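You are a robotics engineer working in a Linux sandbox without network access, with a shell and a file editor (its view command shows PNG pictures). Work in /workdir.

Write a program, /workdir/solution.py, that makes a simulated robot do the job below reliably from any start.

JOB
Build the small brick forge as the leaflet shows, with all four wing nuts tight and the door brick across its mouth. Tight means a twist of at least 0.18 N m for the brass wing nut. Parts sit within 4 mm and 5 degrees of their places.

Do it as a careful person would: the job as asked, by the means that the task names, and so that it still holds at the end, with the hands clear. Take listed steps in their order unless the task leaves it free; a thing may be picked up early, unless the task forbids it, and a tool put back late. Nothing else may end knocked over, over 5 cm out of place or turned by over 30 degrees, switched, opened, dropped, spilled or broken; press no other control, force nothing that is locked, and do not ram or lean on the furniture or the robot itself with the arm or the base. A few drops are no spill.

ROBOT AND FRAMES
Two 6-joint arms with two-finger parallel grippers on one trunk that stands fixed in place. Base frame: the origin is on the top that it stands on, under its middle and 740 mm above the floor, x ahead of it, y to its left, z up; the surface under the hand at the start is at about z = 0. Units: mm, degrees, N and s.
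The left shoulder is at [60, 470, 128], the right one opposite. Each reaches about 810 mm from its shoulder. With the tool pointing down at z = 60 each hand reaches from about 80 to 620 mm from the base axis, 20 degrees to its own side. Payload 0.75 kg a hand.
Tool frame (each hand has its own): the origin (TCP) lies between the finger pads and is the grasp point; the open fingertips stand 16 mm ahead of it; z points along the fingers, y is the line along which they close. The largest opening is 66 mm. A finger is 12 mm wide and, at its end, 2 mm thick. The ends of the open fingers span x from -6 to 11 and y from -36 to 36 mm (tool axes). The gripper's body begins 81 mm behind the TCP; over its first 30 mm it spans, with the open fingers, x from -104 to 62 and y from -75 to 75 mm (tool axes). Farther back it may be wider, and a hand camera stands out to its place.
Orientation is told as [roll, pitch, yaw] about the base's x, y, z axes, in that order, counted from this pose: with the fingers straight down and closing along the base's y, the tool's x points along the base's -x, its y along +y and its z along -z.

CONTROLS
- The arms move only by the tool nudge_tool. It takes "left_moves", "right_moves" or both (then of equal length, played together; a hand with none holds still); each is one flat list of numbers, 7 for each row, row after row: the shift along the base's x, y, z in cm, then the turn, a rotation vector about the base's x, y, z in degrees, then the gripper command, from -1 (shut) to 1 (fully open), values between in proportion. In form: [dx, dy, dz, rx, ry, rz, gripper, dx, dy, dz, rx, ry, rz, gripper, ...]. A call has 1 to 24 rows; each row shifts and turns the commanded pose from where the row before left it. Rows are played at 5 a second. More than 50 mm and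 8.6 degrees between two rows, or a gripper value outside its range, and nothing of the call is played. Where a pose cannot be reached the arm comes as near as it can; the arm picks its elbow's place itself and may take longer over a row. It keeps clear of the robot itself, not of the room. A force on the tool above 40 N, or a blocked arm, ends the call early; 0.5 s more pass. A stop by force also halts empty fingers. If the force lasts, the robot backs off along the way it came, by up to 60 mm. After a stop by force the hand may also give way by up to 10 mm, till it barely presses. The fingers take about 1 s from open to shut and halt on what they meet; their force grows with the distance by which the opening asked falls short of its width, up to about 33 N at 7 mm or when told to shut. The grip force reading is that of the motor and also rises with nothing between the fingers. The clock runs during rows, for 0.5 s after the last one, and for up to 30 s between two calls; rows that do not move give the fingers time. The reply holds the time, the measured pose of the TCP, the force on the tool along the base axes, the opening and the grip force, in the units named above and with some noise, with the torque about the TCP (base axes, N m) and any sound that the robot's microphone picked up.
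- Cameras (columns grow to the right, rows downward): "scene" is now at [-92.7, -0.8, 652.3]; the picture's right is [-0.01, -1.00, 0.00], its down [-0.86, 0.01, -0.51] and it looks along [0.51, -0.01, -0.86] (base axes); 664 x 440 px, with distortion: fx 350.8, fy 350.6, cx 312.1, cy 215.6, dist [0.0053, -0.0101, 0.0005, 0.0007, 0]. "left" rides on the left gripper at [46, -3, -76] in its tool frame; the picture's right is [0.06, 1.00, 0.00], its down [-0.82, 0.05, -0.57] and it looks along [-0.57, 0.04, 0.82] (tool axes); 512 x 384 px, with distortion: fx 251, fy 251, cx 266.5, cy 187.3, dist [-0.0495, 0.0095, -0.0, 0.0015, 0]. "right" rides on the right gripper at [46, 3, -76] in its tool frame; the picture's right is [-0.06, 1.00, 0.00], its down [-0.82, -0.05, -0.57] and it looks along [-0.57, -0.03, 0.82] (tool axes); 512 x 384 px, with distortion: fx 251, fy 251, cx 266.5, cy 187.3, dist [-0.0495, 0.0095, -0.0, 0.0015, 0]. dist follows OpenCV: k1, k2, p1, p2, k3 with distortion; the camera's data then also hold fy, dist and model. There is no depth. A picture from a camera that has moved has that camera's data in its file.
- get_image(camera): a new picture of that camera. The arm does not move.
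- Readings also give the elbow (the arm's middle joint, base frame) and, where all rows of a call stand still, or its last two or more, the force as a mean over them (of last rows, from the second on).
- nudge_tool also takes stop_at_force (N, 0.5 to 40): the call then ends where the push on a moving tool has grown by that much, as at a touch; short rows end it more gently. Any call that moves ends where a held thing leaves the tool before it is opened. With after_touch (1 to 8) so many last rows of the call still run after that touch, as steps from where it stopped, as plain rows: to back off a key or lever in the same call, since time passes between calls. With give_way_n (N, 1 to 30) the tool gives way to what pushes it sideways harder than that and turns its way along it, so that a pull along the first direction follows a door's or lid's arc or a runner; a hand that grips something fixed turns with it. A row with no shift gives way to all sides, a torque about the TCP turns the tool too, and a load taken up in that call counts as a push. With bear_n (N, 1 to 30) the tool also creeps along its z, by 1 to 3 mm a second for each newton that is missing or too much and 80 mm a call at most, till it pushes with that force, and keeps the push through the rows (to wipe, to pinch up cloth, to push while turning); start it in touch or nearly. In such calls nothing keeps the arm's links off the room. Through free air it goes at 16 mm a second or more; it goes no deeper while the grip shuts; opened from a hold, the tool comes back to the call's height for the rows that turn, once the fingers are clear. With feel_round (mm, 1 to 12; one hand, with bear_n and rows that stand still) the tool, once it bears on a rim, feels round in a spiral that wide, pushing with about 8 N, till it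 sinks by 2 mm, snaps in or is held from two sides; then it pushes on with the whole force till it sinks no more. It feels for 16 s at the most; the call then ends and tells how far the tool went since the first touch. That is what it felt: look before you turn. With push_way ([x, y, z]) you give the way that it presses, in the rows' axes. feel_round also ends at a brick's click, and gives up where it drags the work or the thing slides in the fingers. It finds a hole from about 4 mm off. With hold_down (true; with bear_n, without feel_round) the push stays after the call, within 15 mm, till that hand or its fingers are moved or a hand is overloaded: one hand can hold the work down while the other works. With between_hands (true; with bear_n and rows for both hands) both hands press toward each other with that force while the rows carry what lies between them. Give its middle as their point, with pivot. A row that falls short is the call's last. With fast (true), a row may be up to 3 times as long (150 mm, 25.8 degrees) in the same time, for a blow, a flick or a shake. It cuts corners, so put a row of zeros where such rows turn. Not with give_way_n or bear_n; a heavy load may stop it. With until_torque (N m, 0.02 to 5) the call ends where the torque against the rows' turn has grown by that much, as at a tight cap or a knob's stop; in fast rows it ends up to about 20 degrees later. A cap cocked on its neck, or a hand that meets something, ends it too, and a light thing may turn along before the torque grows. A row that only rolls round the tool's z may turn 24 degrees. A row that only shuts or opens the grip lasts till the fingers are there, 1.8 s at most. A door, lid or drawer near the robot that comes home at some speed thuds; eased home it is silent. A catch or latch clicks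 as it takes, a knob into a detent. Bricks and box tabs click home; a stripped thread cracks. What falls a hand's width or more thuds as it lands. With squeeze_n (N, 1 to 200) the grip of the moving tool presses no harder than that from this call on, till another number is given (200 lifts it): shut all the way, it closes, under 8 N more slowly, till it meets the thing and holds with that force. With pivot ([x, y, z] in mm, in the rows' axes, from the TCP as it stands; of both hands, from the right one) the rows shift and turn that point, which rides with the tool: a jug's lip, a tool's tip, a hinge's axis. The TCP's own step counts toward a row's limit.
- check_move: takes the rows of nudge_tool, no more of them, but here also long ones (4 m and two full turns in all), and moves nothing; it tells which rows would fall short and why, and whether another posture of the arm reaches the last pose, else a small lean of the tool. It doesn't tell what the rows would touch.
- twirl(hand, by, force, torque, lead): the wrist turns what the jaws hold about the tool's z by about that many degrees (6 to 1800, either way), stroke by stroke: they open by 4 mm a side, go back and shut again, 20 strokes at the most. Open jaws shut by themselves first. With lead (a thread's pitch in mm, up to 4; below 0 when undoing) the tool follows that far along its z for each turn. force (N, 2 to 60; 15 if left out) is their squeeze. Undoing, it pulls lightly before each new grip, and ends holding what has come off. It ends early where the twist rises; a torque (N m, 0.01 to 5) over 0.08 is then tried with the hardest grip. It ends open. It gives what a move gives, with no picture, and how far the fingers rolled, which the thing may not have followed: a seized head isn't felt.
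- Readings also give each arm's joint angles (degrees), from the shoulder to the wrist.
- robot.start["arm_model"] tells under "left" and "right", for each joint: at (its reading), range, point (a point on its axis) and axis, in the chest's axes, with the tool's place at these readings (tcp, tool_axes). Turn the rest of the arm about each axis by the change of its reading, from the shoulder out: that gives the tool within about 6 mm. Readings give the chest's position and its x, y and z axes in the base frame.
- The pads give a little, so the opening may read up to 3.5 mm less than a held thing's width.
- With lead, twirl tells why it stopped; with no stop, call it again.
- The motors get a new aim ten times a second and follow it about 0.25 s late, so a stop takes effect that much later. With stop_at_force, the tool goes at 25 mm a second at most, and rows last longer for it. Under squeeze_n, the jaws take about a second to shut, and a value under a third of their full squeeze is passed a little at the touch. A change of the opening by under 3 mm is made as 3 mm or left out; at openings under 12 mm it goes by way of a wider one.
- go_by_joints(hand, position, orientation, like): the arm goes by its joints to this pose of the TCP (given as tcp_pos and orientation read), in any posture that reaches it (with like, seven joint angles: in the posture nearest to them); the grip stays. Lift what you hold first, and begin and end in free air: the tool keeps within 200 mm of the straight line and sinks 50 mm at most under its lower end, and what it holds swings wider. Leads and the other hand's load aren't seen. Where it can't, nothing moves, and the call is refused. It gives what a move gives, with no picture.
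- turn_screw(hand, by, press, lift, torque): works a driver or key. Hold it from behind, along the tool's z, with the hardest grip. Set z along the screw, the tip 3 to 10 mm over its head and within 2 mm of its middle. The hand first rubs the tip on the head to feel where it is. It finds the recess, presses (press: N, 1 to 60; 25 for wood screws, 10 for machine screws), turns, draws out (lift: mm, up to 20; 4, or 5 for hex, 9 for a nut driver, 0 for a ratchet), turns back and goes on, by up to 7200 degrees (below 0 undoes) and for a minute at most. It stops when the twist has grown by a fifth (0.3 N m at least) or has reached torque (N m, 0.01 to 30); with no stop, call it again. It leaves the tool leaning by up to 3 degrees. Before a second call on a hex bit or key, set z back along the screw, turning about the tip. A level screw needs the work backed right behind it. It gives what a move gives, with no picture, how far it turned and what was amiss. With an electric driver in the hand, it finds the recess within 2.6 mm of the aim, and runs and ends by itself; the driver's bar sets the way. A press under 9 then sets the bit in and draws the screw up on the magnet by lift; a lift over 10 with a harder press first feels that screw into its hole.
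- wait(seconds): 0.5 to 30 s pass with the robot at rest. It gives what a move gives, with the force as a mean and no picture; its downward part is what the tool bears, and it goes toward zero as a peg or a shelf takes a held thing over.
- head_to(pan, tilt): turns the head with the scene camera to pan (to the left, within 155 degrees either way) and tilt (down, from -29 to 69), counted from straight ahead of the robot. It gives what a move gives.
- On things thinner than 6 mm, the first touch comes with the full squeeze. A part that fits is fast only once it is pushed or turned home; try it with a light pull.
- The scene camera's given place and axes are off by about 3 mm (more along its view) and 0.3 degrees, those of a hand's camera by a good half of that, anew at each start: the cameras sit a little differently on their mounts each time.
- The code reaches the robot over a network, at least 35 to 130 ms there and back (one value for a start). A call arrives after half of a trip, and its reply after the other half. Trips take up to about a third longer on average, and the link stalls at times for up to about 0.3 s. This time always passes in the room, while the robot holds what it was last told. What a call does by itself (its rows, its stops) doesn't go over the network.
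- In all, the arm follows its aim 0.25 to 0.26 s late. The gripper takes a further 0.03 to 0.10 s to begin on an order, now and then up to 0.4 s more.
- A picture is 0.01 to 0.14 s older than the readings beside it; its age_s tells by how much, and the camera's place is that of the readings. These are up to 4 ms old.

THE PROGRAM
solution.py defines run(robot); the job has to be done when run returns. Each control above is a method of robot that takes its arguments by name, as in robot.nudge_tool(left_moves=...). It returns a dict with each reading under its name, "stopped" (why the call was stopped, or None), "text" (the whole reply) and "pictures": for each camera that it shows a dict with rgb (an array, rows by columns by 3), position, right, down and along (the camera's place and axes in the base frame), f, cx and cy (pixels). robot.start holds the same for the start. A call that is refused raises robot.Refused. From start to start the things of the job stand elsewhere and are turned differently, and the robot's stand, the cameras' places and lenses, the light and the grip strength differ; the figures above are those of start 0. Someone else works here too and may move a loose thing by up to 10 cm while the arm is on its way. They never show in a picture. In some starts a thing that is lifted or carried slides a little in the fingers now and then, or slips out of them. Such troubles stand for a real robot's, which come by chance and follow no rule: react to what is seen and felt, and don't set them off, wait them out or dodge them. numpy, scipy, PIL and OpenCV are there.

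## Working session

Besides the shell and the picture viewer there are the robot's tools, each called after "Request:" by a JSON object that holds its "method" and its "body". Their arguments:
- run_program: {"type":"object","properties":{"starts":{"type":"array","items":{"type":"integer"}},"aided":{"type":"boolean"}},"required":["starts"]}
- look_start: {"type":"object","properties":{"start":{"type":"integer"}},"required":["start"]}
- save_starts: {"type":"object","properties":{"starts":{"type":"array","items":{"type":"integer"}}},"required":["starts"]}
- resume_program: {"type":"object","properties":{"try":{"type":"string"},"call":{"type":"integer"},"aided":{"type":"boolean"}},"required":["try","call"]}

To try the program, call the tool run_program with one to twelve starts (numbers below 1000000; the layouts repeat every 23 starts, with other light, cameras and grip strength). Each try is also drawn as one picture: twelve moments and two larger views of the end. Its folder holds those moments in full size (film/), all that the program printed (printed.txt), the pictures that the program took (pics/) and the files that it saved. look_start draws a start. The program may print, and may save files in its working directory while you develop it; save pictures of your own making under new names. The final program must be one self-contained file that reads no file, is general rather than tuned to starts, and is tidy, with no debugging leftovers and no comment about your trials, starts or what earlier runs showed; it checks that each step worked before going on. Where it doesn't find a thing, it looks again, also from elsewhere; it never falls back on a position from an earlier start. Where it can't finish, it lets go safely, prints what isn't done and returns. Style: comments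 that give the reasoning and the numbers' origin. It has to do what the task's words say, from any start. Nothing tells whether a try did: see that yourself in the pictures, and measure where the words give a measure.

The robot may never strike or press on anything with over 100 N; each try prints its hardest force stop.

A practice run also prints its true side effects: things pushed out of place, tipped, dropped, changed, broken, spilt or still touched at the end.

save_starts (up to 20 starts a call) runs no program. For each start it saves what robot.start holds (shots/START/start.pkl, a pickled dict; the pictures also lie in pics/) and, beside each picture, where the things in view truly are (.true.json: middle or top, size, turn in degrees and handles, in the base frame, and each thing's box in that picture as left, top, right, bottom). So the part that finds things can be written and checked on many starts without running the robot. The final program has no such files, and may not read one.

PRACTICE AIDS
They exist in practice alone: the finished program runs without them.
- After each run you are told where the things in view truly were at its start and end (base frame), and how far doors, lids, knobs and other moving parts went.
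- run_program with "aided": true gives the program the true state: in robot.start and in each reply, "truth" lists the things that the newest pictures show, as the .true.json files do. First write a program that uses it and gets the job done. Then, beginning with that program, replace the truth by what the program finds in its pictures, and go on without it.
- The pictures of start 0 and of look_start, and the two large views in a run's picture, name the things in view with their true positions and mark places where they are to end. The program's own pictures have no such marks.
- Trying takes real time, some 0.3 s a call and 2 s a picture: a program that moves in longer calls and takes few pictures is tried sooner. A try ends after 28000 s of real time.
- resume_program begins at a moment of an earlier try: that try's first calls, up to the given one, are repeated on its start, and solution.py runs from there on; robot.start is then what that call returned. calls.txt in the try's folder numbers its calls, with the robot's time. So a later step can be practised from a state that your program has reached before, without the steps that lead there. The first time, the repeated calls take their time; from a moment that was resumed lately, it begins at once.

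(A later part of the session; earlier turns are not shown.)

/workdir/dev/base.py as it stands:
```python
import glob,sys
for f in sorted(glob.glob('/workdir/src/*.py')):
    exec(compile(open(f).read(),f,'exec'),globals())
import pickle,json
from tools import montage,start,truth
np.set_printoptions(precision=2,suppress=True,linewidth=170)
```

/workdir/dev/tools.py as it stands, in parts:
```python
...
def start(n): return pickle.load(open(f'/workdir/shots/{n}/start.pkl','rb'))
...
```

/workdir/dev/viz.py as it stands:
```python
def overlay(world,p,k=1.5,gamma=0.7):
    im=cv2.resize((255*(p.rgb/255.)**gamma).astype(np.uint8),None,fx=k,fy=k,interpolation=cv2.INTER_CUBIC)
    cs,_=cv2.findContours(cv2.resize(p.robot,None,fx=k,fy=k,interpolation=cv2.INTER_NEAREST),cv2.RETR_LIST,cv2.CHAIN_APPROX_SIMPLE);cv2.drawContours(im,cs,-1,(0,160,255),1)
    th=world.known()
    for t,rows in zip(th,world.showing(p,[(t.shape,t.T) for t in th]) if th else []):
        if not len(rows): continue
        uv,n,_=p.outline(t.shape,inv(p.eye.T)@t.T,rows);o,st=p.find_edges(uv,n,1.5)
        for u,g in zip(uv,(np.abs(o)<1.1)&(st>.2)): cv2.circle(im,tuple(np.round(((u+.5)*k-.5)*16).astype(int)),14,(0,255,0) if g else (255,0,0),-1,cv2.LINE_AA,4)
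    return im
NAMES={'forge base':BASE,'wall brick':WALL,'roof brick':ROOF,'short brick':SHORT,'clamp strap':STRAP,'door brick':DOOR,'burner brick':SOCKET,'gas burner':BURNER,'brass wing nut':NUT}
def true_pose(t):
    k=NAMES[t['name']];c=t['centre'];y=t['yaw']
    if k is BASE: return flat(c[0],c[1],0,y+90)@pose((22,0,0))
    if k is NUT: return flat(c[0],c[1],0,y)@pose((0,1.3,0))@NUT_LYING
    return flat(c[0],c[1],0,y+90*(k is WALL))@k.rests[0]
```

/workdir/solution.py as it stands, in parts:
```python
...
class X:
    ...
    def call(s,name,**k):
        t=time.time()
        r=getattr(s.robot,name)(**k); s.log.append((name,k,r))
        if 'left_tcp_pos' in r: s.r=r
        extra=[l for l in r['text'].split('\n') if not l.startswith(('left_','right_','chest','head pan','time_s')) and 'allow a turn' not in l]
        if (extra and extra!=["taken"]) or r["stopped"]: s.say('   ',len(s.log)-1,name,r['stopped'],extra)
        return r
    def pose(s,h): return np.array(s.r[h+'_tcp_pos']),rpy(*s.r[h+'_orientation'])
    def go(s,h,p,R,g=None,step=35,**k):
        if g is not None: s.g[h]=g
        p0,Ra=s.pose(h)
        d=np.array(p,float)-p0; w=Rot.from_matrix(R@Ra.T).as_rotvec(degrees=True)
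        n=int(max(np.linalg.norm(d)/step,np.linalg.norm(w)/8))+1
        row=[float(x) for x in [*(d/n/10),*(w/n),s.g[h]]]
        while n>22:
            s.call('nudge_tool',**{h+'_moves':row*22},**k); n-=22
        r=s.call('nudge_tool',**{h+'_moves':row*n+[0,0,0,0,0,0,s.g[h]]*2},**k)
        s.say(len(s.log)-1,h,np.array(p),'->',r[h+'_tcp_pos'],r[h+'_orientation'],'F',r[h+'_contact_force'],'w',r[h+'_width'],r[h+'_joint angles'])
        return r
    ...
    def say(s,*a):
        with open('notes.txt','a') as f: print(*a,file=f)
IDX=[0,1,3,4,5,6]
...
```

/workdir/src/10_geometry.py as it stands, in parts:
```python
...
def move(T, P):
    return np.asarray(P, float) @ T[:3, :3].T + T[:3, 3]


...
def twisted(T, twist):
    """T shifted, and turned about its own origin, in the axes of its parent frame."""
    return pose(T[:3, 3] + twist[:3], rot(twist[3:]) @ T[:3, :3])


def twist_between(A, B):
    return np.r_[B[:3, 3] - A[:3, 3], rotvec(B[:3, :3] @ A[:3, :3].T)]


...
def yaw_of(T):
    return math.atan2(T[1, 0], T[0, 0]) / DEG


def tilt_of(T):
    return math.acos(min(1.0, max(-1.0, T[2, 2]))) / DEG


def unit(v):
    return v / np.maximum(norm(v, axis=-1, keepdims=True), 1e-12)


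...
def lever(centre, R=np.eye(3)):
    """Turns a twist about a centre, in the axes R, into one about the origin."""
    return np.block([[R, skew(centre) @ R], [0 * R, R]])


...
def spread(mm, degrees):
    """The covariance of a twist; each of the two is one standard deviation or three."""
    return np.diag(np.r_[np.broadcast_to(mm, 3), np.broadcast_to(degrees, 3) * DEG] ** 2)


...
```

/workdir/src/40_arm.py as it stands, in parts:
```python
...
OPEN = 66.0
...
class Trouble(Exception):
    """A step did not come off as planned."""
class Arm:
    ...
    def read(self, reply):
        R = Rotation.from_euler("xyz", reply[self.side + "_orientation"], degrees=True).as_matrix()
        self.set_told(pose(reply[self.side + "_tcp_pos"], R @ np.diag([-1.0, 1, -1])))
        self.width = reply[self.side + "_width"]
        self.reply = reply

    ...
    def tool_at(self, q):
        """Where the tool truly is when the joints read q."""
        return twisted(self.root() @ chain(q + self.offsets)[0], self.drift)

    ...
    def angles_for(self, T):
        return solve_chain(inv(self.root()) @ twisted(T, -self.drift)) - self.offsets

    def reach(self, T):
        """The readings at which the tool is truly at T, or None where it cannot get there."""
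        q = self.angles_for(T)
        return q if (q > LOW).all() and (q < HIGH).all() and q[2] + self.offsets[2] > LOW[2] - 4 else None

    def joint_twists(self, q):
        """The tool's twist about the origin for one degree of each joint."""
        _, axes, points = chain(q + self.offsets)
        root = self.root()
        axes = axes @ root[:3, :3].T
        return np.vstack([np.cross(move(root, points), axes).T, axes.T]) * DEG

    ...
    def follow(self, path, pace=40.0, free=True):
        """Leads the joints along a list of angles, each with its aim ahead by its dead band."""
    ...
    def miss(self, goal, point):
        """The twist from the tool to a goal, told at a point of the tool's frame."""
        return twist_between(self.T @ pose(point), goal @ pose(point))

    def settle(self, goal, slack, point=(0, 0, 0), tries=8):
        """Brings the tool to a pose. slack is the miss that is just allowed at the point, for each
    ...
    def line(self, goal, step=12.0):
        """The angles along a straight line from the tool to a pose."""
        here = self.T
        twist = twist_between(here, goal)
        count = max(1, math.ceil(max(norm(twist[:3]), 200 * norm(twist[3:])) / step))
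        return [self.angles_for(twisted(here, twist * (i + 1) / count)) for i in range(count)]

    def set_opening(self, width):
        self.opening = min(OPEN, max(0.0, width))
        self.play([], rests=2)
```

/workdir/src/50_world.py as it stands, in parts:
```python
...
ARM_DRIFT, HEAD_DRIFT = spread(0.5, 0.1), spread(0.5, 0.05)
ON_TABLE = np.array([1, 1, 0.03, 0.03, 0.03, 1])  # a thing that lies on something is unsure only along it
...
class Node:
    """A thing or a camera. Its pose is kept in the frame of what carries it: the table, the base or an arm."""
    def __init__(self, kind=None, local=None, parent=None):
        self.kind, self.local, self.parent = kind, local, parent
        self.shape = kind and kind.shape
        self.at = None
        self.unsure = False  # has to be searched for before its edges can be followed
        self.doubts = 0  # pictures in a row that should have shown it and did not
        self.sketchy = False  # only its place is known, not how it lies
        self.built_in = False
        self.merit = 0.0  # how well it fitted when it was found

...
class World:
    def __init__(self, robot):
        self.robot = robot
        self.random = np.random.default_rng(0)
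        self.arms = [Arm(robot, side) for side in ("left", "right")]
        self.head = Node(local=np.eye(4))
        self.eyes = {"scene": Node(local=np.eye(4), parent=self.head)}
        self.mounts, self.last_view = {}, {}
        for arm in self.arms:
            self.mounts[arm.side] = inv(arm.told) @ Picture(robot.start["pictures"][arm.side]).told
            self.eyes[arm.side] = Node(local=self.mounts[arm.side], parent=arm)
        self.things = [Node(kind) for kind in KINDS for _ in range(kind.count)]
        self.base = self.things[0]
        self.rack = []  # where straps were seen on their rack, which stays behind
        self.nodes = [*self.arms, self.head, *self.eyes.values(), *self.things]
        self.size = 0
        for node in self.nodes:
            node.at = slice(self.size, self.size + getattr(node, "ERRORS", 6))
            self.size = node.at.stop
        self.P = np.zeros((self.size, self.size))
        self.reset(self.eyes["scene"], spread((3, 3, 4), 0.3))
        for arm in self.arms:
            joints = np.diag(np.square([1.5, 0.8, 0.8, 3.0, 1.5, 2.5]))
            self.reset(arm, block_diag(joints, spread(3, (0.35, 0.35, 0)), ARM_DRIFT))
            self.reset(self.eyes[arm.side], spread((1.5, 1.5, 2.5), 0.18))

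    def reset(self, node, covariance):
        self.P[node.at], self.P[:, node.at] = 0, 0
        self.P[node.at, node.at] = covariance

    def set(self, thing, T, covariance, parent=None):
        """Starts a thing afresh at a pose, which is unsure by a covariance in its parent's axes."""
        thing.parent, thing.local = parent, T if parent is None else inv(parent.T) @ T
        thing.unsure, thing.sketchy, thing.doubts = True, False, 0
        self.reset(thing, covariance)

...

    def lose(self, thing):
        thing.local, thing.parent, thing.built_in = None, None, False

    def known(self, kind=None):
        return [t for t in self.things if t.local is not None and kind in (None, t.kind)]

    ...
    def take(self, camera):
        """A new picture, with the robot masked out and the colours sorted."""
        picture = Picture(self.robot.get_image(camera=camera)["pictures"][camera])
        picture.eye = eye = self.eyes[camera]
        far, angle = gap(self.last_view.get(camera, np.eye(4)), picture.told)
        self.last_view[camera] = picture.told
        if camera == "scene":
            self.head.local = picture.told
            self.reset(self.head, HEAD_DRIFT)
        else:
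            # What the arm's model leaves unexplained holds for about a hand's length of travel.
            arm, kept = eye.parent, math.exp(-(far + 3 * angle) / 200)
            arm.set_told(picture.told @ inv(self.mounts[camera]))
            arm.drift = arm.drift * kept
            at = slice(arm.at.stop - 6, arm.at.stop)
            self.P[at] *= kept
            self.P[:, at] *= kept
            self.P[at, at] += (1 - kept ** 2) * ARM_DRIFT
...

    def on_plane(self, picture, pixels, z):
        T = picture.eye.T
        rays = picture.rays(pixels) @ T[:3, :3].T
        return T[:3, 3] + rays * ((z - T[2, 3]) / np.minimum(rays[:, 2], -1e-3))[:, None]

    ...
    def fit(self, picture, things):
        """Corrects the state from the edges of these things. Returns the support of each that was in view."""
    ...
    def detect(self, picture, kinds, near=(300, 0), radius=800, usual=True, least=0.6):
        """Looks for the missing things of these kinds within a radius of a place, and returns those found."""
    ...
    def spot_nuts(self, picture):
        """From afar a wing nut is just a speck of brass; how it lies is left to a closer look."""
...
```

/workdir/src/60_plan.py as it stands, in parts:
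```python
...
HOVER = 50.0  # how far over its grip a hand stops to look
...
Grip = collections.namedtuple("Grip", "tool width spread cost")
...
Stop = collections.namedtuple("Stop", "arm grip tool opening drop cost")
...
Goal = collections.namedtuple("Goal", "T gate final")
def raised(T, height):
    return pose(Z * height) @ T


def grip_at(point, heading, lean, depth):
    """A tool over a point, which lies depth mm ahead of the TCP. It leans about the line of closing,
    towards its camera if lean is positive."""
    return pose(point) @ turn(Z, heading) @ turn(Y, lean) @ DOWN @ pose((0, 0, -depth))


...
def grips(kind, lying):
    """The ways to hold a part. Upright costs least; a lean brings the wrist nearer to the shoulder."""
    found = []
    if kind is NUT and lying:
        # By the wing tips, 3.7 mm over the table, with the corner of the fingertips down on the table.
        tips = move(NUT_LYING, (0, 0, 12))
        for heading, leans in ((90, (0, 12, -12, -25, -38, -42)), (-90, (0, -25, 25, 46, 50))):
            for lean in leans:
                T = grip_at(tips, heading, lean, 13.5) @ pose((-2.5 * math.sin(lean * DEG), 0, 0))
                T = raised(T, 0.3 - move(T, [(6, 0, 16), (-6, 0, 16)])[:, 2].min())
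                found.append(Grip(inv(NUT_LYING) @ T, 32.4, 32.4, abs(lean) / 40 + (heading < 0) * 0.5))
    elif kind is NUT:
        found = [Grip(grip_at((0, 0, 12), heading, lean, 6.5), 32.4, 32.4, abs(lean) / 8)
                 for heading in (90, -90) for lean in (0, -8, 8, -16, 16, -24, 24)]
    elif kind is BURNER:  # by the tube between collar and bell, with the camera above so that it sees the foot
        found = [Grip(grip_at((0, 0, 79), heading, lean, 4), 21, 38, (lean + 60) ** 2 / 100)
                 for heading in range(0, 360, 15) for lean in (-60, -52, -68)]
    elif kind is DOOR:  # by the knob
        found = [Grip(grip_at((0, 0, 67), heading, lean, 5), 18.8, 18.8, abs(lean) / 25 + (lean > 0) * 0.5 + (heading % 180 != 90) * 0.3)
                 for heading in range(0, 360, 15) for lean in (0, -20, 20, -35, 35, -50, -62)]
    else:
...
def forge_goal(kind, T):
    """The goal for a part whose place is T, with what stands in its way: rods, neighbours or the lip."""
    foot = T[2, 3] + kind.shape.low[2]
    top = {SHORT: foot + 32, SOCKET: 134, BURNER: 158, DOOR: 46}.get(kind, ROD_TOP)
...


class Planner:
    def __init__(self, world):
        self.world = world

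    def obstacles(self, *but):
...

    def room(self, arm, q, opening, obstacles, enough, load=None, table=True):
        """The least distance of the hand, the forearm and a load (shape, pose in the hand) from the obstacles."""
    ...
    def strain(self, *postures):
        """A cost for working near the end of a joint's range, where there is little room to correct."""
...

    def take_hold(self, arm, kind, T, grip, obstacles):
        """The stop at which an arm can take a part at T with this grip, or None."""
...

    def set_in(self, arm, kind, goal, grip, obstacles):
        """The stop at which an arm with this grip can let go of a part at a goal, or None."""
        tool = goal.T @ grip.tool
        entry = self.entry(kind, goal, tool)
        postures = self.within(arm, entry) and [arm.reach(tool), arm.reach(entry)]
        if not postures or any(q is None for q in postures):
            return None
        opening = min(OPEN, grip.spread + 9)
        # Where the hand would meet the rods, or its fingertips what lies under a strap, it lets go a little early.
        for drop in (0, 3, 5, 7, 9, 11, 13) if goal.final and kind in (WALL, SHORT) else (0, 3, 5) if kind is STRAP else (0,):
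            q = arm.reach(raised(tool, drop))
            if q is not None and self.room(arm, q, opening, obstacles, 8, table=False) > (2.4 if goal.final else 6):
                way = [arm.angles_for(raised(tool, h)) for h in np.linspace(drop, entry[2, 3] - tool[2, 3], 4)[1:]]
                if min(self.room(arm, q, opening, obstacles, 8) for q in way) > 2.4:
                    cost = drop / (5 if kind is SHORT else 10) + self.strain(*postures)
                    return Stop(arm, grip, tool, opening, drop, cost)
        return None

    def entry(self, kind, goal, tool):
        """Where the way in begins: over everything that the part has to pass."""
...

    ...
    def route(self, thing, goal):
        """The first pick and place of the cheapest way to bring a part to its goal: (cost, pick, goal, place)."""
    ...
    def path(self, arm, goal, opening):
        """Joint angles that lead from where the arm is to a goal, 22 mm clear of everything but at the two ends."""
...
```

```bash
cd /workdir; python3 - <<'E'
p='src/60_plan.py';s=open(p).read()
old=s[s.index("        # By the wing tips, 3.7 mm"):s.index("    elif kind is NUT:\n        found = [Grip(grip_at((0, 0, 12)")]
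new='''        # By the wing tips; or, only to lay it down elsewhere, by the two faces of its boss.
        # Both ways the lower corner of the fingertips is down on the table.
        ways = [(move(NUT_LYING, (0, 0, 12)), heading, lean, 32.4, 32.4, abs(lean) / 40 + (heading < 0) * 0.5)
                for heading, leans in ((90, (0, 12, -12, -25, -38, -42)), (-90, (0, -25, 25, 42, 46))) for lean in leans]
        ways += [((0, 3.5, 5), heading, lean, 9.5, 27, 2 + abs(lean) / 40) for heading in (0, 180) for lean in (0, -15, 15, -30, 30)]
        for point, heading, lean, *rest in ways:
            T = grip_at(point, heading, lean, 13.5) @ pose((-2.5 * math.sin(lean * DEG), 0, 0))
            T = raised(T, 0.3 - move(T, [(6, 0, 16), (-6, 0, 16)])[:, 2].min())
            found.append(Grip(inv(NUT_LYING) @ T, *rest))
'''
s=s.replace(old,new);open(p,'w').write(s)

p='src/50_world.py';s=open(p).read()
s=s.replace('''    def lose(self, thing):''','''    def loosen(self, thing, covariance):
        """Allows for a thing having moved a little."""
        self.P[thing.at, thing.at] += covariance
        thing.unsure = True

    def lose(self, thing):''')
open(p,'w').write(s)

p='src/40_arm.py';s=open(p).read()
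s=s.replace('''    def set_opening(self''','''    def dipped(self, q, depth):
        """The angles after the tool has sunk by a depth with the shoulder's pitch alone. The other
        joints then stay held by their friction, so this short move adds no sideways scatter."""
        twist = lever(-self.tool_at(q)[:3, 3]) @ self.joint_twists(q)[:, 1]
        return q - np.eye(6)[1] * depth / twist[2]

    def set_opening(self''')
open(p,'w').write(s)
E
cat > src/70_job.py <<'E'
# ---------------------------------------------------------------------------
# The job: finding the parts, taking them, and putting them in place.
# ---------------------------------------------------------------------------

# How a part may sit in the fingers, in the tool's axes: the pads fix it across, but not along them.
IN_HAND = spread((1.5, 0.7, 1.5), (1.0, 2.5, 1.0))
CARRIED = spread((1.0, 0.1, 1.0), (0.3, 1.5, 0.3))
SLID = spread((7, 1.5, 6), (3, 14, 3))


class Job:
    def __init__(self, robot):
        self.robot = robot
        self.world = World(robot)
        self.plan = Planner(self.world)
        self.done = {}  # the part that was built in at each step

    # ----- Moving about -----

    def travel(self, arm, T, opening=None):
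        """Takes a hand through free air to a pose, after the other one has made way."""
        goal = arm.reach(T)
        if goal is None:
            raise Trouble(f"the {arm.side} arm does not reach that far")
        if opening is not None:
            arm.opening = opening
        arm.follow(self.plan.path(arm, goal, arm.width if arm.load else max(arm.width, arm.opening)), 30 if arm.load else 42)

    def park(self, arm):
        side = np.sign(arm.shoulder[1])
        T = grip_at((230, 540 * side, 270), 180 + 25 * side, 0, 0)
        if gap(arm.T, T)[0] > 40:
            self.travel(arm, T)

    def make_way(self, arm):
        for other in self.world.arms:
            if other is not arm:
                self.park(other)

    def rise(self, arm, height):
        """Straight up by a height, or as much of it as the arm can."""
        heights = [h for h in np.linspace(height, 0, 9) if arm.reach(raised(arm.T, h)) is not None]
        if heights and heights[0] > 0:
            arm.follow(arm.line(raised(arm.T, heights[0])), 14)

    # ----- Finding things -----

    def missing(self):
        return [kind for kind in KINDS if len(self.world.known(kind)) < kind.count]

    def look(self, arm):
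        """A picture from a hand. What it holds may have slid, and is then sought more widely."""
        world, load = self.world, arm.load
        if load:
            world.loosen(load, CARRIED)
        picture = world.look(arm.side)
        if load and picture.supports.get(load, 0) < 0.55:
            world.loosen(load, SLID)
            picture.supports.update(world.fit(picture, [load]))
        for thing in world.known():
            if thing.doubts > (0 if thing.merit < 0.75 else 1) and thing.parent is None and thing is not world.base:
                self.refind(picture, thing)
        if NUT in self.missing():
            world.spot_nuts(picture)
        return picture

    def refind(self, picture, thing):
        """Forgets a thing and looks for it near where it was: someone may have moved it by 10 cm."""
        near = thing.T[:3, 3]
        self.world.lose(thing)
        return self.world.detect(picture, [thing.kind], near, 120 + thing.shape.radius, usual=False)

    def survey(self):
        """Three pictures from the head, with the arms out of the way. Clear finds go first, so that
        they can account for their pixels before the doubtful ones are weighed."""
        world, pictures = self.world, []
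        for arm in world.arms:
            self.park(arm)
        for pan in (28, -28, 0):
            self.robot.head_to(pan=pan, tilt=55)
            pictures.insert(0, world.look("scene"))
            for thing in world.known():
                if thing.doubts > 0 and thing.parent is None and (thing is not world.base or not self.done):
                    world.lose(thing)
        for kinds, least, usual in (([BASE, LEAFLET], 0.5, True), (KINDS, 0.75, True), (KINDS, 0.75, True), (KINDS, 0.62, False)):
            for picture in pictures:
                world.recall(picture)
                world.detect(picture, [kind for kind in kinds if kind is not NUT], usual=usual, least=least)
        for picture in pictures:
            world.recall(picture)
            world.spot_nuts(picture)

    def view(self, arm, point, height):
        """Shows a hand's camera a point on the table from about a height."""
        outward = yaw_of(pose(R=np.c_[unit((point - arm.shoulder) * [1, 1, 0]), Y, Z]))
        for rise, lean, aside in itertools.product((0, 50), (0, -15, 15, -30, 30), (150, -150, 90, -90, 30, -30)):
            T = grip_at(point, outward + aside, lean, 0)
            camera = T @ self.world.mounts[arm.side]
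            # The fingers hide the lower half of the picture, so the point is put above its middle.
            sight = unit(camera[:3, 2] - 0.3 * camera[:3, 1])
            T = pose(point + sight * (height + rise + 76) / sight[2] - camera[:3, 3]) @ T
            q = arm.reach(T)
            if q is not None and self.plan.strain(q) < 1 and self.plan.room(arm, q, OPEN, self.plan.obstacles(), 35) >= 35:
                self.make_way(arm)
                self.travel(arm, T, OPEN)
                return self.look(arm)
        return None

    def calibrate(self):
        """Each hand looks at its side of the table, which tells its errors before it comes near anything."""
        for arm in self.world.arms:
            side = np.sign(arm.shoulder[1])
            for x, y in ((280, 330), (420, 200), (260, 110)):
                picture = self.view(arm, np.array([x, side * y, 0.0]), 215)
                if picture:
                    self.world.detect(picture, [kind for kind in self.missing() if kind is not NUT], least=0.7)

    def seek(self, kind):
        """Looks for a missing part: from the head, then with the hands over the whole table."""
        def found():
            return any(not thing.built_in for thing in self.world.known(kind))
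        self.survey()
        places = [np.array([x, y, 0.0]) for x in (120, 330, 540) for y in range(-600, 601, 200)]
        # What the head cannot see lies behind other things, most of all behind the forge.
        places.sort(key=lambda p: norm(p - self.world.base.T[:3, 3] - 170 * X) if self.world.known(BASE) else 0)
        for point in places:
            if found():
                return
            for arm in sorted(self.world.arms, key=lambda arm: norm(arm.shoulder - point)):
                picture = self.view(arm, point, 170)
                if picture:
                    if kind is not NUT:
                        self.world.detect(picture, [kind], usual=False)
                    break
        if not found():
            raise Trouble(f"no loose {kind.name} is to be seen")

    # ----- Taking and placing -----

    def inspect(self, thing):
        """Has a hand look closely at a part of which only the place is known."""
        spot = thing.T[:3, 3] * [1, 1, 0]
        for arm in sorted(self.world.arms, key=lambda arm: norm(arm.shoulder - spot)):
            picture = self.view(arm, spot, 60) or self.view(arm, spot, 140)
            if picture:
                self.world.lose(thing)
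                if self.world.detect(picture, [thing.kind], spot, 40, usual=False):
                    return
                self.world.spot_nuts(picture)
                raise Trouble(f"the {thing.kind.name} is not where it was seen")
        self.world.lose(thing)
        raise Trouble(f"no hand gets to see the {thing.kind.name}")

    def pick(self, thing, stop):
        arm, grip, world = stop.arm, stop.grip, self.world
        self.make_way(arm)
        planned = thing.T
        hover = next(T for h in (HOVER, HOVER - 15, 20) for T in [raised(stop.tool, h)] if arm.reach(T) is not None or h == 20)
        self.travel(arm, hover, stop.opening)
        for height in (None, 22 if thing.kind in (NUT, STRAP, DOOR) else None):
            if height:
                arm.follow(arm.line(raised(thing.T @ grip.tool, height)), 14)
            elif height is None and arm is None:
                continue
            world.loosen(thing, spread(1, 1) * ON_TABLE ** 2)
            picture = self.look(arm)
            if thing.local is not None and picture.supports.get(thing, 0) < 0.5:
                self.refind(picture, thing)
            if thing.local is None or max(np.divide(gap(planned, thing.T), (14, 14))) > 1:
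                raise Trouble(f"the {thing.kind.name} is not where it was")
            if thing.kind not in (NUT, STRAP, DOOR):
                break
        if not self.plan.take_hold(arm, thing.kind, thing.T, grip, self.plan.obstacles(thing)):
            raise Trouble(f"no room for this grip on the {thing.kind.name}")
        tool = thing.T @ grip.tool
        fine = thing.kind in (NUT, STRAP)
        clear = 10 if fine else 30
        arm.follow(arm.line(raised(tool, clear)), 14)
        arm.settle(raised(tool, clear), (1.5, 1.5, 4, 1.5, 1.5, 1.5), tries=3)
        arm.follow(arm.line(raised(tool, 2)), 10, free=False)
        if arm.miss(tool, (0, 0, 0))[2] < -6:
            raise Trouble(f"the fingers met something over the {thing.kind.name}")
        arm.settle(tool, (0.8, 0.8, 0.7, 1, 1, 1) if fine else (1.3, 1.3, 1.3, 1, 1, 1), (0, 0, 12), tries=4)
        held = inv(arm.T) @ thing.T
        arm.set_opening(0)
        if not -4.5 < arm.width - grip.width < 2.5:
            world.loosen(thing, spread(8, 10) * ON_TABLE ** 2)
            raise Trouble(f"the fingers closed to {arm.width:.1f} mm on the {thing.kind.name}")
        # The pads centre the part and square it up; along them it stays where it was.
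        shift = twist_between(inv(grip.tool), held) * [1, 0, 1, 0, 1, 0]
        world.set(thing, arm.T @ twisted(inv(grip.tool), shift), IN_HAND, arm)
        arm.load = thing
        self.rise(arm, 30)
        self.check_load(arm)

    def check_load(self, arm):
        """Looks at what a hand holds, and returns the picture."""
        if arm.width < 4:
            raise Trouble(f"the {arm.load.kind.name} has left the fingers")
        picture = self.look(arm)
        if picture.supports.get(arm.load, 0) < 0.4:
            raise Trouble(f"the {arm.load.kind.name} does not show in the fingers")
        return picture

    def place(self, goal, stop):
        """Brings the part in a hand to a goal and lets go."""
        arm, world, plan = stop.arm, self.world, self.plan
        thing, kind = arm.load, arm.load.kind
        frame = Node(local=np.eye(4)) if not goal.final else world.known(SOCKET)[0] if kind is BURNER else world.base
        local = inv(frame.T) @ goal.T

        def tool(height):
            return raised(frame.T @ local, height) @ inv(thing.local)

        self.travel(arm, plan.entry(kind, goal, tool(0)))
        if goal.final:
            self.check_load(arm)
            grip = stop.grip._replace(tool=inv(thing.local))
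            stop = plan.set_in(arm, kind, goal._replace(T=frame.T @ local), grip, plan.obstacles(thing), 1.0)
            if stop is None:
                raise Trouble(f"the {kind.name} sits badly in the fingers")
            self.thread_in(arm, tool, goal.gate)
        arm.follow(arm.line(tool(stop.drop + 2)), 9, free=not goal.final)
        if kind in (SHORT, SOCKET, DOOR) and goal.final:  # no rod guides these
            self.look(arm)
            arm.settle(tool(stop.drop + 2), (0.9, 0.9, 2, 1.5, 1.5, 1), tries=3)
        arm.follow([arm.dipped(arm.q, arm.miss(tool(stop.drop - 1), (0, 0, 0))[2] * -1)], 9, free=False)
        if arm.miss(tool(stop.drop), (0, 0, 0))[2] < -6:
            raise Trouble(f"the {kind.name} does not go down")
        self.let_go(arm, stop.opening, frame.T @ local)
        self.rise(arm, 45)

    def thread_in(self, arm, tool, gate):
        """Lines a part up just over its rods or its gap, and lowers it the first few mm."""
        thing = arm.load
        foot = move(thing.local, Z * thing.shape.low[2])
        snug = {SHORT: 0.8, SOCKET: 0.6, DOOR: 1.0}.get(thing.kind, 0.35)
        slack = (snug, snug, 1.5, 0.7, 0.7, snug * (8 if thing.kind in (NUT, BURNER) else 0.8))
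        for attempt in range(6):
            def ready():
                return arm.tool_at(arm.dipped(arm.angles_for(tool(gate)), -4))
            arm.follow(arm.line(ready()), 10)
            self.check_load(arm)
            arm.settle(ready(), slack, foot)
            arm.follow([arm.dipped(arm.q, 11 - arm.miss(ready(), foot)[2])], 6, free=False)
            if arm.miss(tool(gate), foot)[2] > 2.5:
                return
            self.check_load(arm)
            arm.follow([arm.dipped(arm.q, -5)], 6, free=False)
        raise Trouble(f"the {thing.kind.name} does not go in")

    def let_go(self, arm, opening, T):
        """Opens the fingers; the part is then expected at T."""
        thing = arm.load
        arm.set_opening(opening)
        arm.load = None
        self.world.set(thing, T, spread((2, 2, 1), (0.5, 0.5, 2)))

    # ----- The steps -----

    def carry(self, thing, goal):
        """One pick and place on the way to a goal. Returns whether the part is now there."""
        way = self.plan.route(thing, goal)
        if way is None:
            raise Trouble(f"no way to bring the {thing.kind.name} to its place")
        _, pick, end, place = way
        base = self.world.base
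        local = inv(base.T) @ end.T
        self.pick(thing, pick)
        self.place(end._replace(T=base.T @ local) if end.final else end, place)
        if end.final:
            self.world.set(thing, thing.T, spread((2, 2, 2), (0.5, 0.5, 2)), base)
        picture = self.look(pick.arm)
        if not end.final:
            return False
        far, angle = gap(thing.local, local)
        if picture.supports.get(thing, 0) < 0.45 or far > 3 or angle > 3.5:
            raise Trouble(f"the {thing.kind.name} sits {far:.1f} mm and {angle:.1f} degrees off")
        thing.built_in = True
        return True

    def step(self, number):
        kind, place = STEPS[number]
        for _ in range(12):
            try:
                loose = [thing for thing in self.world.known(kind) if not thing.built_in]
                if not loose:
                    self.seek(kind)
                    continue
                goal = forge_goal(kind, self.world.base.T @ place)
                thing = min(loose, key=lambda t: norm(t.T[:2, 3] - goal.T[:2, 3]))
                if thing.sketchy:
                    self.inspect(thing)
                elif self.carry(thing, goal):
                    self.done[number] = thing
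                    return
            except Trouble as trouble:
                self.recover(trouble)
        raise Trouble(f"gave up on the {kind.name}")

    def recover(self, trouble):
        for arm in self.world.arms:
            if arm.load:
                raise RuntimeError(trouble)
            if arm.T[2, 3] < 80:
                arm.set_opening(max(arm.opening, 45))
                self.rise(arm, 50)

    def build(self):
        self.survey()
        self.calibrate()
        for number in range(len(STEPS)):
            self.step(number)
E
python3 - <<'E'
p='/workdir/src/50_world.py';s=open(p).read()
s=s.replace('''        if camera == "scene":
            self.head.local = picture.told
            self.reset(self.head, HEAD_DRIFT)
        else:''','''        if camera == "scene":
            self.recall(picture)
        else:''')
s=s.replace('''    def on_plane(self''','''    def recall(self, picture):
        """Puts the head where it was for one of its pictures."""
        self.head.local = picture.told
        self.reset(self.head, HEAD_DRIFT)

    def on_plane(self''')
open(p,'w').write(s)
p='/workdir/src/60_plan.py';s=open(p).read()
s=s.replace("def set_in(self, arm, kind, goal, grip, obstacles):","def set_in(self, arm, kind, goal, grip, obstacles, margin=2.4):")
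s=s.replace("> (2.4 if goal.final else 6):","> (margin if goal.final else 6):").replace("for q in way) > 2.4:","for q in way) > margin:")
s=s.replace("(0, 3, 5, 7, 9, 11, 13) if","(0, 3, 5, 7, 9, 11, 13, 15) if")
open(p,'w').write(s)
E
cat > dev/harness.py <<'E'

# ======================= development harness =======================
import pickle, os, time, traceback, glob
np.set_printoptions(precision=2, suppress=True, linewidth=200)
exec(open('/workdir/dev/viz.py').read())
class Dev:
    calls = 0; t = 0; depth = 0; job = None; frozen = None
def say(*a):
    with open('notes.txt', 'a') as f: print(f'[{Dev.calls} {Dev.t:.0f}s]' + '  ' * Dev.depth, *a, file=f)
class Spy:
    def __init__(s, robot): s.robot = robot; s.start = robot.start; s.Refused = robot.Refused
    def __getattr__(s, name):
        def f(**k):
            r = getattr(s.robot, name)(**k); Dev.calls += 1; Dev.t = r.get('time_s', Dev.t); Dev.last = r
            extra = [l for l in r['text'].split('\n') if not l.startswith(('left_', 'right_', 'chest', 'head pan', 'time_s', 'taken')) and 'allow a turn' not in l and l.strip()]
            if extra or r['stopped']: say('  !!', name, r['stopped'], str(extra)[:400])
            if name == 'get_image':
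                with open('pics.pkl', 'ab') as g: pickle.dump((Dev.calls, k['camera'], {a: b for a, b in r['pictures'][k['camera']].items() if a != 'rgb'}, r.get('truth'), snapshot(Dev.job) if os.path.exists('/workdir/dev/SNAP') else None), g)
            return r
        return f
def brief(a):
    if isinstance(a, Arm): return a.side
    if isinstance(a, Node): return f'{a.kind.name}@{a.T[:3,3].round(1)}/{yaw_of(a.T):.0f}' if a.local is not None else a.kind.name
    if isinstance(a, Kind): return a.name
    if isinstance(a, Stop): return f'Stop({a.arm.side} {brief(a.tool)} o{a.opening:.0f} d{a.drop})'
    if isinstance(a, Goal): return f'Goal({brief(a.T)} {a.final})'
    if isinstance(a, np.ndarray) and a.shape == (4, 4): return f'<{a[:3,3].round(1)} y{yaw_of(a):.0f} t{tilt_of(a):.0f}>'
    if isinstance(a, Picture) or callable(a): return '.'
    if isinstance(a, (list, tuple)): return '[' + ','.join(brief(x) for x in a[:6]) + ']'
    return str(a)[:70]
def trace(cls, name):
    f = getattr(cls, name)
    def g(self, *a, **k):
        say(name, *[brief(x) for x in a]); Dev.depth += 1
        try: return f(self, *a, **k)
        except Trouble as e:
            if not hasattr(e, 'told'): e.told = 1; say('TROUBLE', e)
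            raise
        finally: Dev.depth -= 1
    setattr(cls, name, g)
for n, f in list(vars(Job).items()):
    if callable(f) and n not in ('__init__', 'look', 'missing', 'make_way', 'park', 'check_load', 'rise', 'build', 'travel', 'loose', 'seen'): trace(Job, n)
def wrap(cls, name):
    def deco(h):
        f = getattr(cls, name); setattr(cls, name, lambda self, *a, **k: h(f, self, *a, **k))
    return deco
def shot(w, p, tag=''):
    os.makedirs('ov', exist_ok=True); cv2.imwrite(f'ov/{Dev.calls:04d}{tag}.jpg', overlay(w, p)[:, :, ::-1], [1, 88])
@wrap(World, 'look')
def _(f, w, cam):
    before = {t: t.local.copy() for t in w.known()}; arm = w.eyes[cam].parent; t0 = time.process_time()
    T0 = arm.T; p = f(w, cam)
    txt = ' '.join(f'{t.kind.name[:6]}{"*" if t.parent in w.arms else ""}:{s:.2f}' + (f'({gap(before[t], t.local)[0]:.1f},{gap(before[t], t.local)[1]:.1f})' if max(gap(before[t], t.local)) > 0.5 else '') for t, s in p.supports.items())
    say('look', cam, f'corr {twist_between(T0, arm.T)[:3].round(1)} {gap(T0, arm.T)[1]:.1f}' if cam != 'scene' else '', txt, f'cpu {time.process_time() - t0:.1f}')
    shot(w, p); return p
@wrap(World, 'detect')
def _(f, w, p, kinds, *a, **k):
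    t0 = time.process_time(); r = f(w, p, kinds, *a, **k)
    if r: say('found', [(brief(t), round(float(t.merit), 2)) for t in r], f'cpu {time.process_time() - t0:.1f}'); shot(w, p, 'd')
    return r
@wrap(Arm, 'settle')
def _(f, arm, goal, slack, point=(0, 0, 0), **k):
    c = Dev.calls; m0 = arm.miss(goal, point); r = f(arm, goal, slack, point, **k)
    say('settle', (m0 / [1, 1, 1, DEG, DEG, DEG]).round(1), '->', (arm.miss(goal, point) / [1, 1, 1, DEG, DEG, DEG]).round(2), Dev.calls - c, 'calls'); return r
@wrap(Arm, 'follow')
def _(f, arm, path, pace=40, free=True):
    f(arm, path, pace, free)
    if pace != 40: say('follow', len(path), pace, '' if free else 'contact', 'lag', twist_between(arm.T, arm.tool_at(path[-1]))[:3].round(1), 'at', arm.T[:3, 3].round(1), 'bias', arm.bias.round(1), 'F', arm.reply[arm.side + '_contact_force'], 'w', arm.width)
@wrap(Arm, 'set_opening')
def _(f, arm, *a, **k):
    f(arm, *a, **k); say('opening', a, arm.width, arm.reply[arm.side + '_grasp_force'])
@wrap(Planner, 'route')
def _(f, pl, *a):
    t0 = time.process_time(); r = f(pl, *a); say('route', brief(r), f'cpu {time.process_time() - t0:.1f}'); return r
@wrap(Job, 'step')
def _(f, job, number):
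    checkpoint(job, number)
    if number >= LAST: raise SystemExit
    return f(job, number)
def snapshot(job):
    w = job.world; ix = lambda n: None if n is None else w.nodes.index(n)
    nodes = [{k: (('#', ix(v)) if isinstance(v, (Node, Arm)) else v) for k, v in vars(n).items() if k not in ('robot', 'kind', 'shape', 'reply')} for n in w.nodes]
    return pickle.dumps(dict(nodes=nodes, P=w.P, rack=w.rack, mounts=w.mounts, last_view=w.last_view, done={k: ix(v) for k, v in job.done.items()}, calls=Dev.calls))
def restore(job, blob):
    d = pickle.loads(blob); w = job.world
    for n, s in zip(w.nodes, d['nodes']):
        for k, v in s.items(): setattr(n, k, w.nodes[v[1]] if isinstance(v, tuple) and len(v) == 2 and v[0] == '#' else v)
    w.P, w.rack, w.mounts, w.last_view = d['P'], d['rack'], d['mounts'], d['last_view']
    job.done = {k: w.nodes[v] for k, v in d['done'].items()}; Dev.calls = d['calls']
def checkpoint(job, number):
    r = job.robot.wait(seconds=0.5)
    os.makedirs('/workdir/tmp/ck', exist_ok=True)
    key = '_'.join(str(v) for v in [r['time_s']] + [round(x) for x in r['left_tcp_pos'] + r['right_tcp_pos']])
    pickle.dump((number, snapshot(job), r['time_s'], r['left_tcp_pos'] + r['right_tcp_pos']), open(f'/workdir/tmp/ck/{os.path.basename(os.getcwd())}_{Dev.calls}.pkl', 'wb'))
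    say('CHECKPOINT step', number, 'call', Dev.calls)
def resume(robot):
    s = robot.start; best = None
    for f in glob.glob('/workdir/tmp/ck/*.pkl'):
        number, blob, t, pos = pickle.load(open(f, 'rb'))
        d = abs(t - s['time_s']) + np.abs(np.array(pos) - (s['left_tcp_pos'] + s['right_tcp_pos'])).max()
        if best is None or d < best[0]: best = d, number, blob, f
    first = pickle.load(open('/workdir/shots/0/start.pkl', 'rb')); robot.start = dict(s, pictures=first['pictures'])
    job = Job(robot); restore(job, best[2]); say('resumed', best[0], best[3])
    for a in job.world.arms: a.read(s)
    return job, best[1]
real_run = globals().get('run')
def run(robot):
    robot = Spy(robot); t0 = time.process_time()
    try:
        if robot.start['time_s'] > 1:
            job, number = resume(robot); Dev.job = job
            if EXPERIMENT: exec(open(EXPERIMENT).read(), globals()); experiment(job)
            else:
                for n in range(number, len(STEPS)): job.step(n)
                if hasattr(job, 'finish'): job.finish()
        elif real_run:
            init = Job.__init__
            def hook(s, *a): init(s, *a); Dev.job = s
            Job.__init__ = hook; real_run(robot)
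        else:
            Dev.job = job = Job(robot); job.build()
    except SystemExit: pass
    except BaseException:
        say(traceback.format_exc()); print(traceback.format_exc()[-700:])
    w = Dev.job.world
    say('END', [(brief(t), t.built_in) for t in w.known()]); print('calls', Dev.calls, 'time', Dev.t, 'cpu', round(time.process_time() - t0), 'done', len(Dev.job.done), 'troubles', open('notes.txt').read().count('TROUBLE'))
E
cat > dev/mk.sh <<'E'
#!/bin/bash
# mk.sh [LAST] [experiment]  -> development build;  mk.sh final -> clean build
cd /workdir
python3 - "$@" <<'P'
import glob,sys
src='\n\n'.join(open(f).read().rstrip('\n')+'\n' for f in sorted(glob.glob('src/*.py')))
if sys.argv[1:2]!=['final']:
    src+=f"\nLAST={sys.argv[1] if len(sys.argv)>1 else 99}\nEXPERIMENT={('/workdir/dev/'+sys.argv[2] if len(sys.argv)>2 else None)!r}\n"+open('dev/harness.py').read()
open('solution.py','w').write(src);compile(src,'s','exec')
P
E
chmod +x dev/mk.sh; dev/mk.sh 3; cd dev; python3 - <<'E'
from base import *
class R:
    def __init__(s,st): s.start=st
for n in range(0,26,3):
    s=start(n);w=World(R(s));print([(a.q-np.array(s[a.side+'_joint angles'])[[0,1,3,4,5,6]]*([-1,1,1,-1,1,-1] if a.side=='left' else 1)).round(1) for a in w.arms],s['chest position'])
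E
```

```text
[array([ 0. ,  0. , -0. ,  0. , -0.1, -0.1]), array([ 0.1, -0. ,  0. , -0.1, -0.1,  0.1])] [-0.0, -0.1, 128.0]
[array([-0. ,  0. , -0. , -0.1, -0. ,  0. ]), array([-0. , -0. ,  0.1, -0. , -0.1,  0.1])] [0.1, 0.0, 128.0]
[array([ 0. ,  0. , -0. ,  0. ,  0. , -0.1]), array([-0.,  0.,  0., -0., -0., -0.])] [0.2, 0.0, 128.1]
[array([ 0.1,  0. , -0.1,  0. ,  0. , -0. ]), array([ 0. ,  0. ,  0.1, -0. , -0.1,  0. ])] [-0.1, 0.1, 128.2]
[array([ 0. , -0. , -0. ,  0.1, -0. , -0.1]), array([ 0.,  0., -0.,  0.,  0.,  0.])] [0.1, -0.0, 128.0]
[array([-0. ,  0. ,  0. ,  0.1,  0.1, -0. ]), array([-0. , -0. ,  0. , -0. , -0. ,  0.1])] [-0.1, 0.0, 128.1]
[array([ 0. ,  0. ,  0.1, -0. , -0.1, -0.1]), array([ 0. , -0. ,  0. ,  0. , -0.1,  0.1])] [-0.0, 0.0, 127.9]
[array([-0. , -0. ,  0.1,  0.1, -0.1, -0. ]), array([ 0. ,  0. , -0. ,  0. ,  0. ,  0.1])] [-0.0, 0.0, 128.2]
[array([-0.1,  0.1, -0. ,  0.1,  0. , -0.1]), array([ 0., -0.,  0., -0., -0.,  0.])] [-0.1, 0.0, 127.9]
```

Request:
{"method": "run_program", "body": {"starts": [1,7]}}

```text
start 1: the program ran to its end; ended at 177 s after 135 calls; force stops 0; side effects: bf wall is still touched; picture: runs/008_start1/film.png
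truly, at the start (base frame, mm): forge base middle [313.0, -90.0, 74.0], turned -90.0 degrees; wall brick middle [292.0, 51.0, 16.0], turned -84.0 degrees; wall brick middle [173.0, 172.0, 16.0], turned -100.0 degrees; wall brick middle [128.0, -27.0, 16.0], turned -153.0 degrees; wall brick middle [293.0, 355.0, 16.0], turned 126.0 degrees; short brick middle [492.0, 8.0, 16.0], turned 36.0 degrees; roof brick middle [62.0, -184.0, 16.0], turned -156.0 degrees; clamp strap middle [265.0, -434.0, 15.0], turned -8.0 degrees; short brick middle [485.0, 214.0, 16.0], turned -145.0 degrees; roof brick middle [585.0, -432.0, 16.0], turned -19.0 degrees; clamp strap middle [257.0, -490.0, 15.0], turned -8.0 degrees; burner brick middle [368.0, -300.0, 28.0], turned -141.0 degrees; gas burner middle [421.0, 131.0, 74.0], turned -130.0 degrees; door brick middle [497.0, -162.0, 37.0], turned 90.0 degrees; brass wing nut middle [397.0, -540.0, 5.0], turned 104.0 degrees; brass wing nut middle [407.0, -640.0, 5.0], turned -79.0 degrees
truly, at the end (base frame, mm): forge base middle [313.0, -90.0, 74.0], turned -90.0 degrees; wall brick middle [337.0, -38.0, 170.0], turned -90.0 degrees; wall brick middle [173.0, 172.0, 16.0], turned -100.0 degrees; wall brick middle [128.0, -27.0, 16.0], turned -153.0 degrees; wall brick middle [293.0, 355.0, 16.0], turned 126.0 degrees; short brick middle [492.0, 8.0, 16.0], turned 36.0 degrees; roof brick middle [62.0, -184.0, 16.0], turned -156.0 degrees; clamp strap middle [265.0, -434.0, 15.0], turned -8.0 degrees; short brick middle [485.0, 214.0, 16.0], turned -145.0 degrees; roof brick middle [585.0, -432.0, 16.0], turned -19.0 degrees; clamp strap middle [257.0, -490.0, 15.0], turned -8.0 degrees; burner brick middle [368.0, -300.0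, 28.0], turned -141.0 degrees; gas burner middle [421.0, 131.0, 74.0], turned -130.0 degrees; door brick middle [497.0, -162.0, 37.0], turned 90.0 degrees; brass wing nut middle [375.0, -431.0, 5.0], turned -120.0 degrees; brass wing nut middle [232.0, -371.0, 5.0], turned -159.0 degrees
olution.py", line 1663, in <lambda>
    f = getattr(cls, name); setattr(cls, name, lambda self, *a, **k: h(f, self, *a, **k))
                                                                     ~^^^^^^^^^^^^^^^^^^
  File "solution.py", line 1697, in _
    return f(job, number)
  File "solution.py", line 1653, in g
    try: return f(self, *a, **k)
                ~^^^^^^^^^^^^^^^
  File "solution.py", line 1600, in step
    self.recover(trouble)
    ~~~~~~~~~~~~^^^^^^^^^
  File "solution.py", line 1653, in g
    try: return f(self, *a, **k)
                ~^^^^^^^^^^^^^^^
  File "solution.py", line 1606, in recover
    raise RuntimeError(trouble)
RuntimeError: the wall brick does not go in

calls 135 time 176.7 cpu 13 done 0 troubles 1

start 7: the program ran to its end; ended at 199 s after 149 calls; force stops 0; side effects: bf wall is still touched; picture: runs/008_start7/film.png
truly, at the start (base frame, mm): forge base middle [313.0, 26.0, 74.0], turned -89.0 degrees; wall brick middle [142.0, 12.0, 16.0], turned -14.0 degrees; wall brick middle [230.0, 191.0, 16.0], turned -67.0 degrees; wall brick middle [192.0, 329.0, 16.0], turned -92.0 degrees; wall brick middle [333.0, 492.0, 16.0], turned -172.0 degrees; short brick middle [362.0, 203.0, 16.0], turned 124.0 degrees; roof brick middle [200.0, -189.0, 16.0], turned 95.0 degrees; clamp strap middle [351.0, -349.0, 15.0], turned -7.0 degrees; short brick middle [614.0, 332.0, 16.0], turned -113.0 degrees; roof brick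 middle [377.0, -223.0, 16.0], turned -42.0 degrees; clamp strap middle [344.0, -404.0, 15.0], turned -7.0 degrees; burner brick middle [532.0, -426.0, 28.0], turned 176.0 degrees; gas burner middle [468.0, 154.0, 74.0], turned -21.0 degrees; door brick middle [484.0, 250.0, 37.0], turned 172.0 degrees; brass wing nut middle [184.0, -388.0, 5.0], turned 139.0 degrees; brass wing nut middle [392.0, -458.0, 5.0], turned 173.0 degrees
truly, at the end (base frame, mm): forge base middle [313.0, 26.0, 74.0], turned -89.0 degrees; wall brick middle [341.0, -27.0, 166.0], turned 91.0 degrees; wall brick middle [332.0, 86.0, 54.0], turned -89.0 degrees; wall brick middle [192.0, 329.0, 16.0], turned -92.0 degrees; wall brick middle [333.0, 492.0, 16.0], turned -172.0 degrees; short brick middle [362.0, 203.0, 16.0], turned 124.0 degrees; roof brick middle [200.0, -189.0, 16.0], turned 95.0 degrees; clamp strap middle [351.0, -349.0, 15.0], turned -7.0 degrees; short brick middle [614.0, 332.0, 16.0], turned -113.0 degrees; roof brick middle [377.0, -223.0, 16.0], turned -42.0 degrees; clamp strap middle [344.0, -404.0, 15.0], turned -7.0 degrees; burner brick middle [532.0, -426.0, 28.0], turned 176.0 degrees; gas burner middle [468.0, 154.0, 74.0], turned -21.0 degrees; door brick middle [484.0, 250.0, 37.0], turned 172.0 degrees; brass wing nut middle [184.0, -388.0, 5.0], turned 139.0 degrees; brass wing nut middle [84.0, -325.0, 5.0], turned 125.0 degrees
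olution.py", line 1663, in <lambda>
    f = getattr(cls, name); setattr(cls, name, lambda self, *a, **k: h(f, self, *a, **k))
                                                                     ~^^^^^^^^^^^^^^^^^^
  File "solution.py", line 1697, in _
    return f(job, number)
  File "solution.py", line 1653, in g
    try: return f(self, *a, **k)
                ~^^^^^^^^^^^^^^^
  File "solution.py", line 1600, in step
    self.recover(trouble)
    ~~~~~~~~~~~~^^^^^^^^^
  File "solution.py", line 1653, in g
    try: return f(self, *a, **k)
                ~^^^^^^^^^^^^^^^
  File "solution.py", line 1606, in recover
    raise RuntimeError(trouble)
RuntimeError: the wall brick does not go in

calls 149 time 198.9 cpu 14 done 1 troubles 1
```

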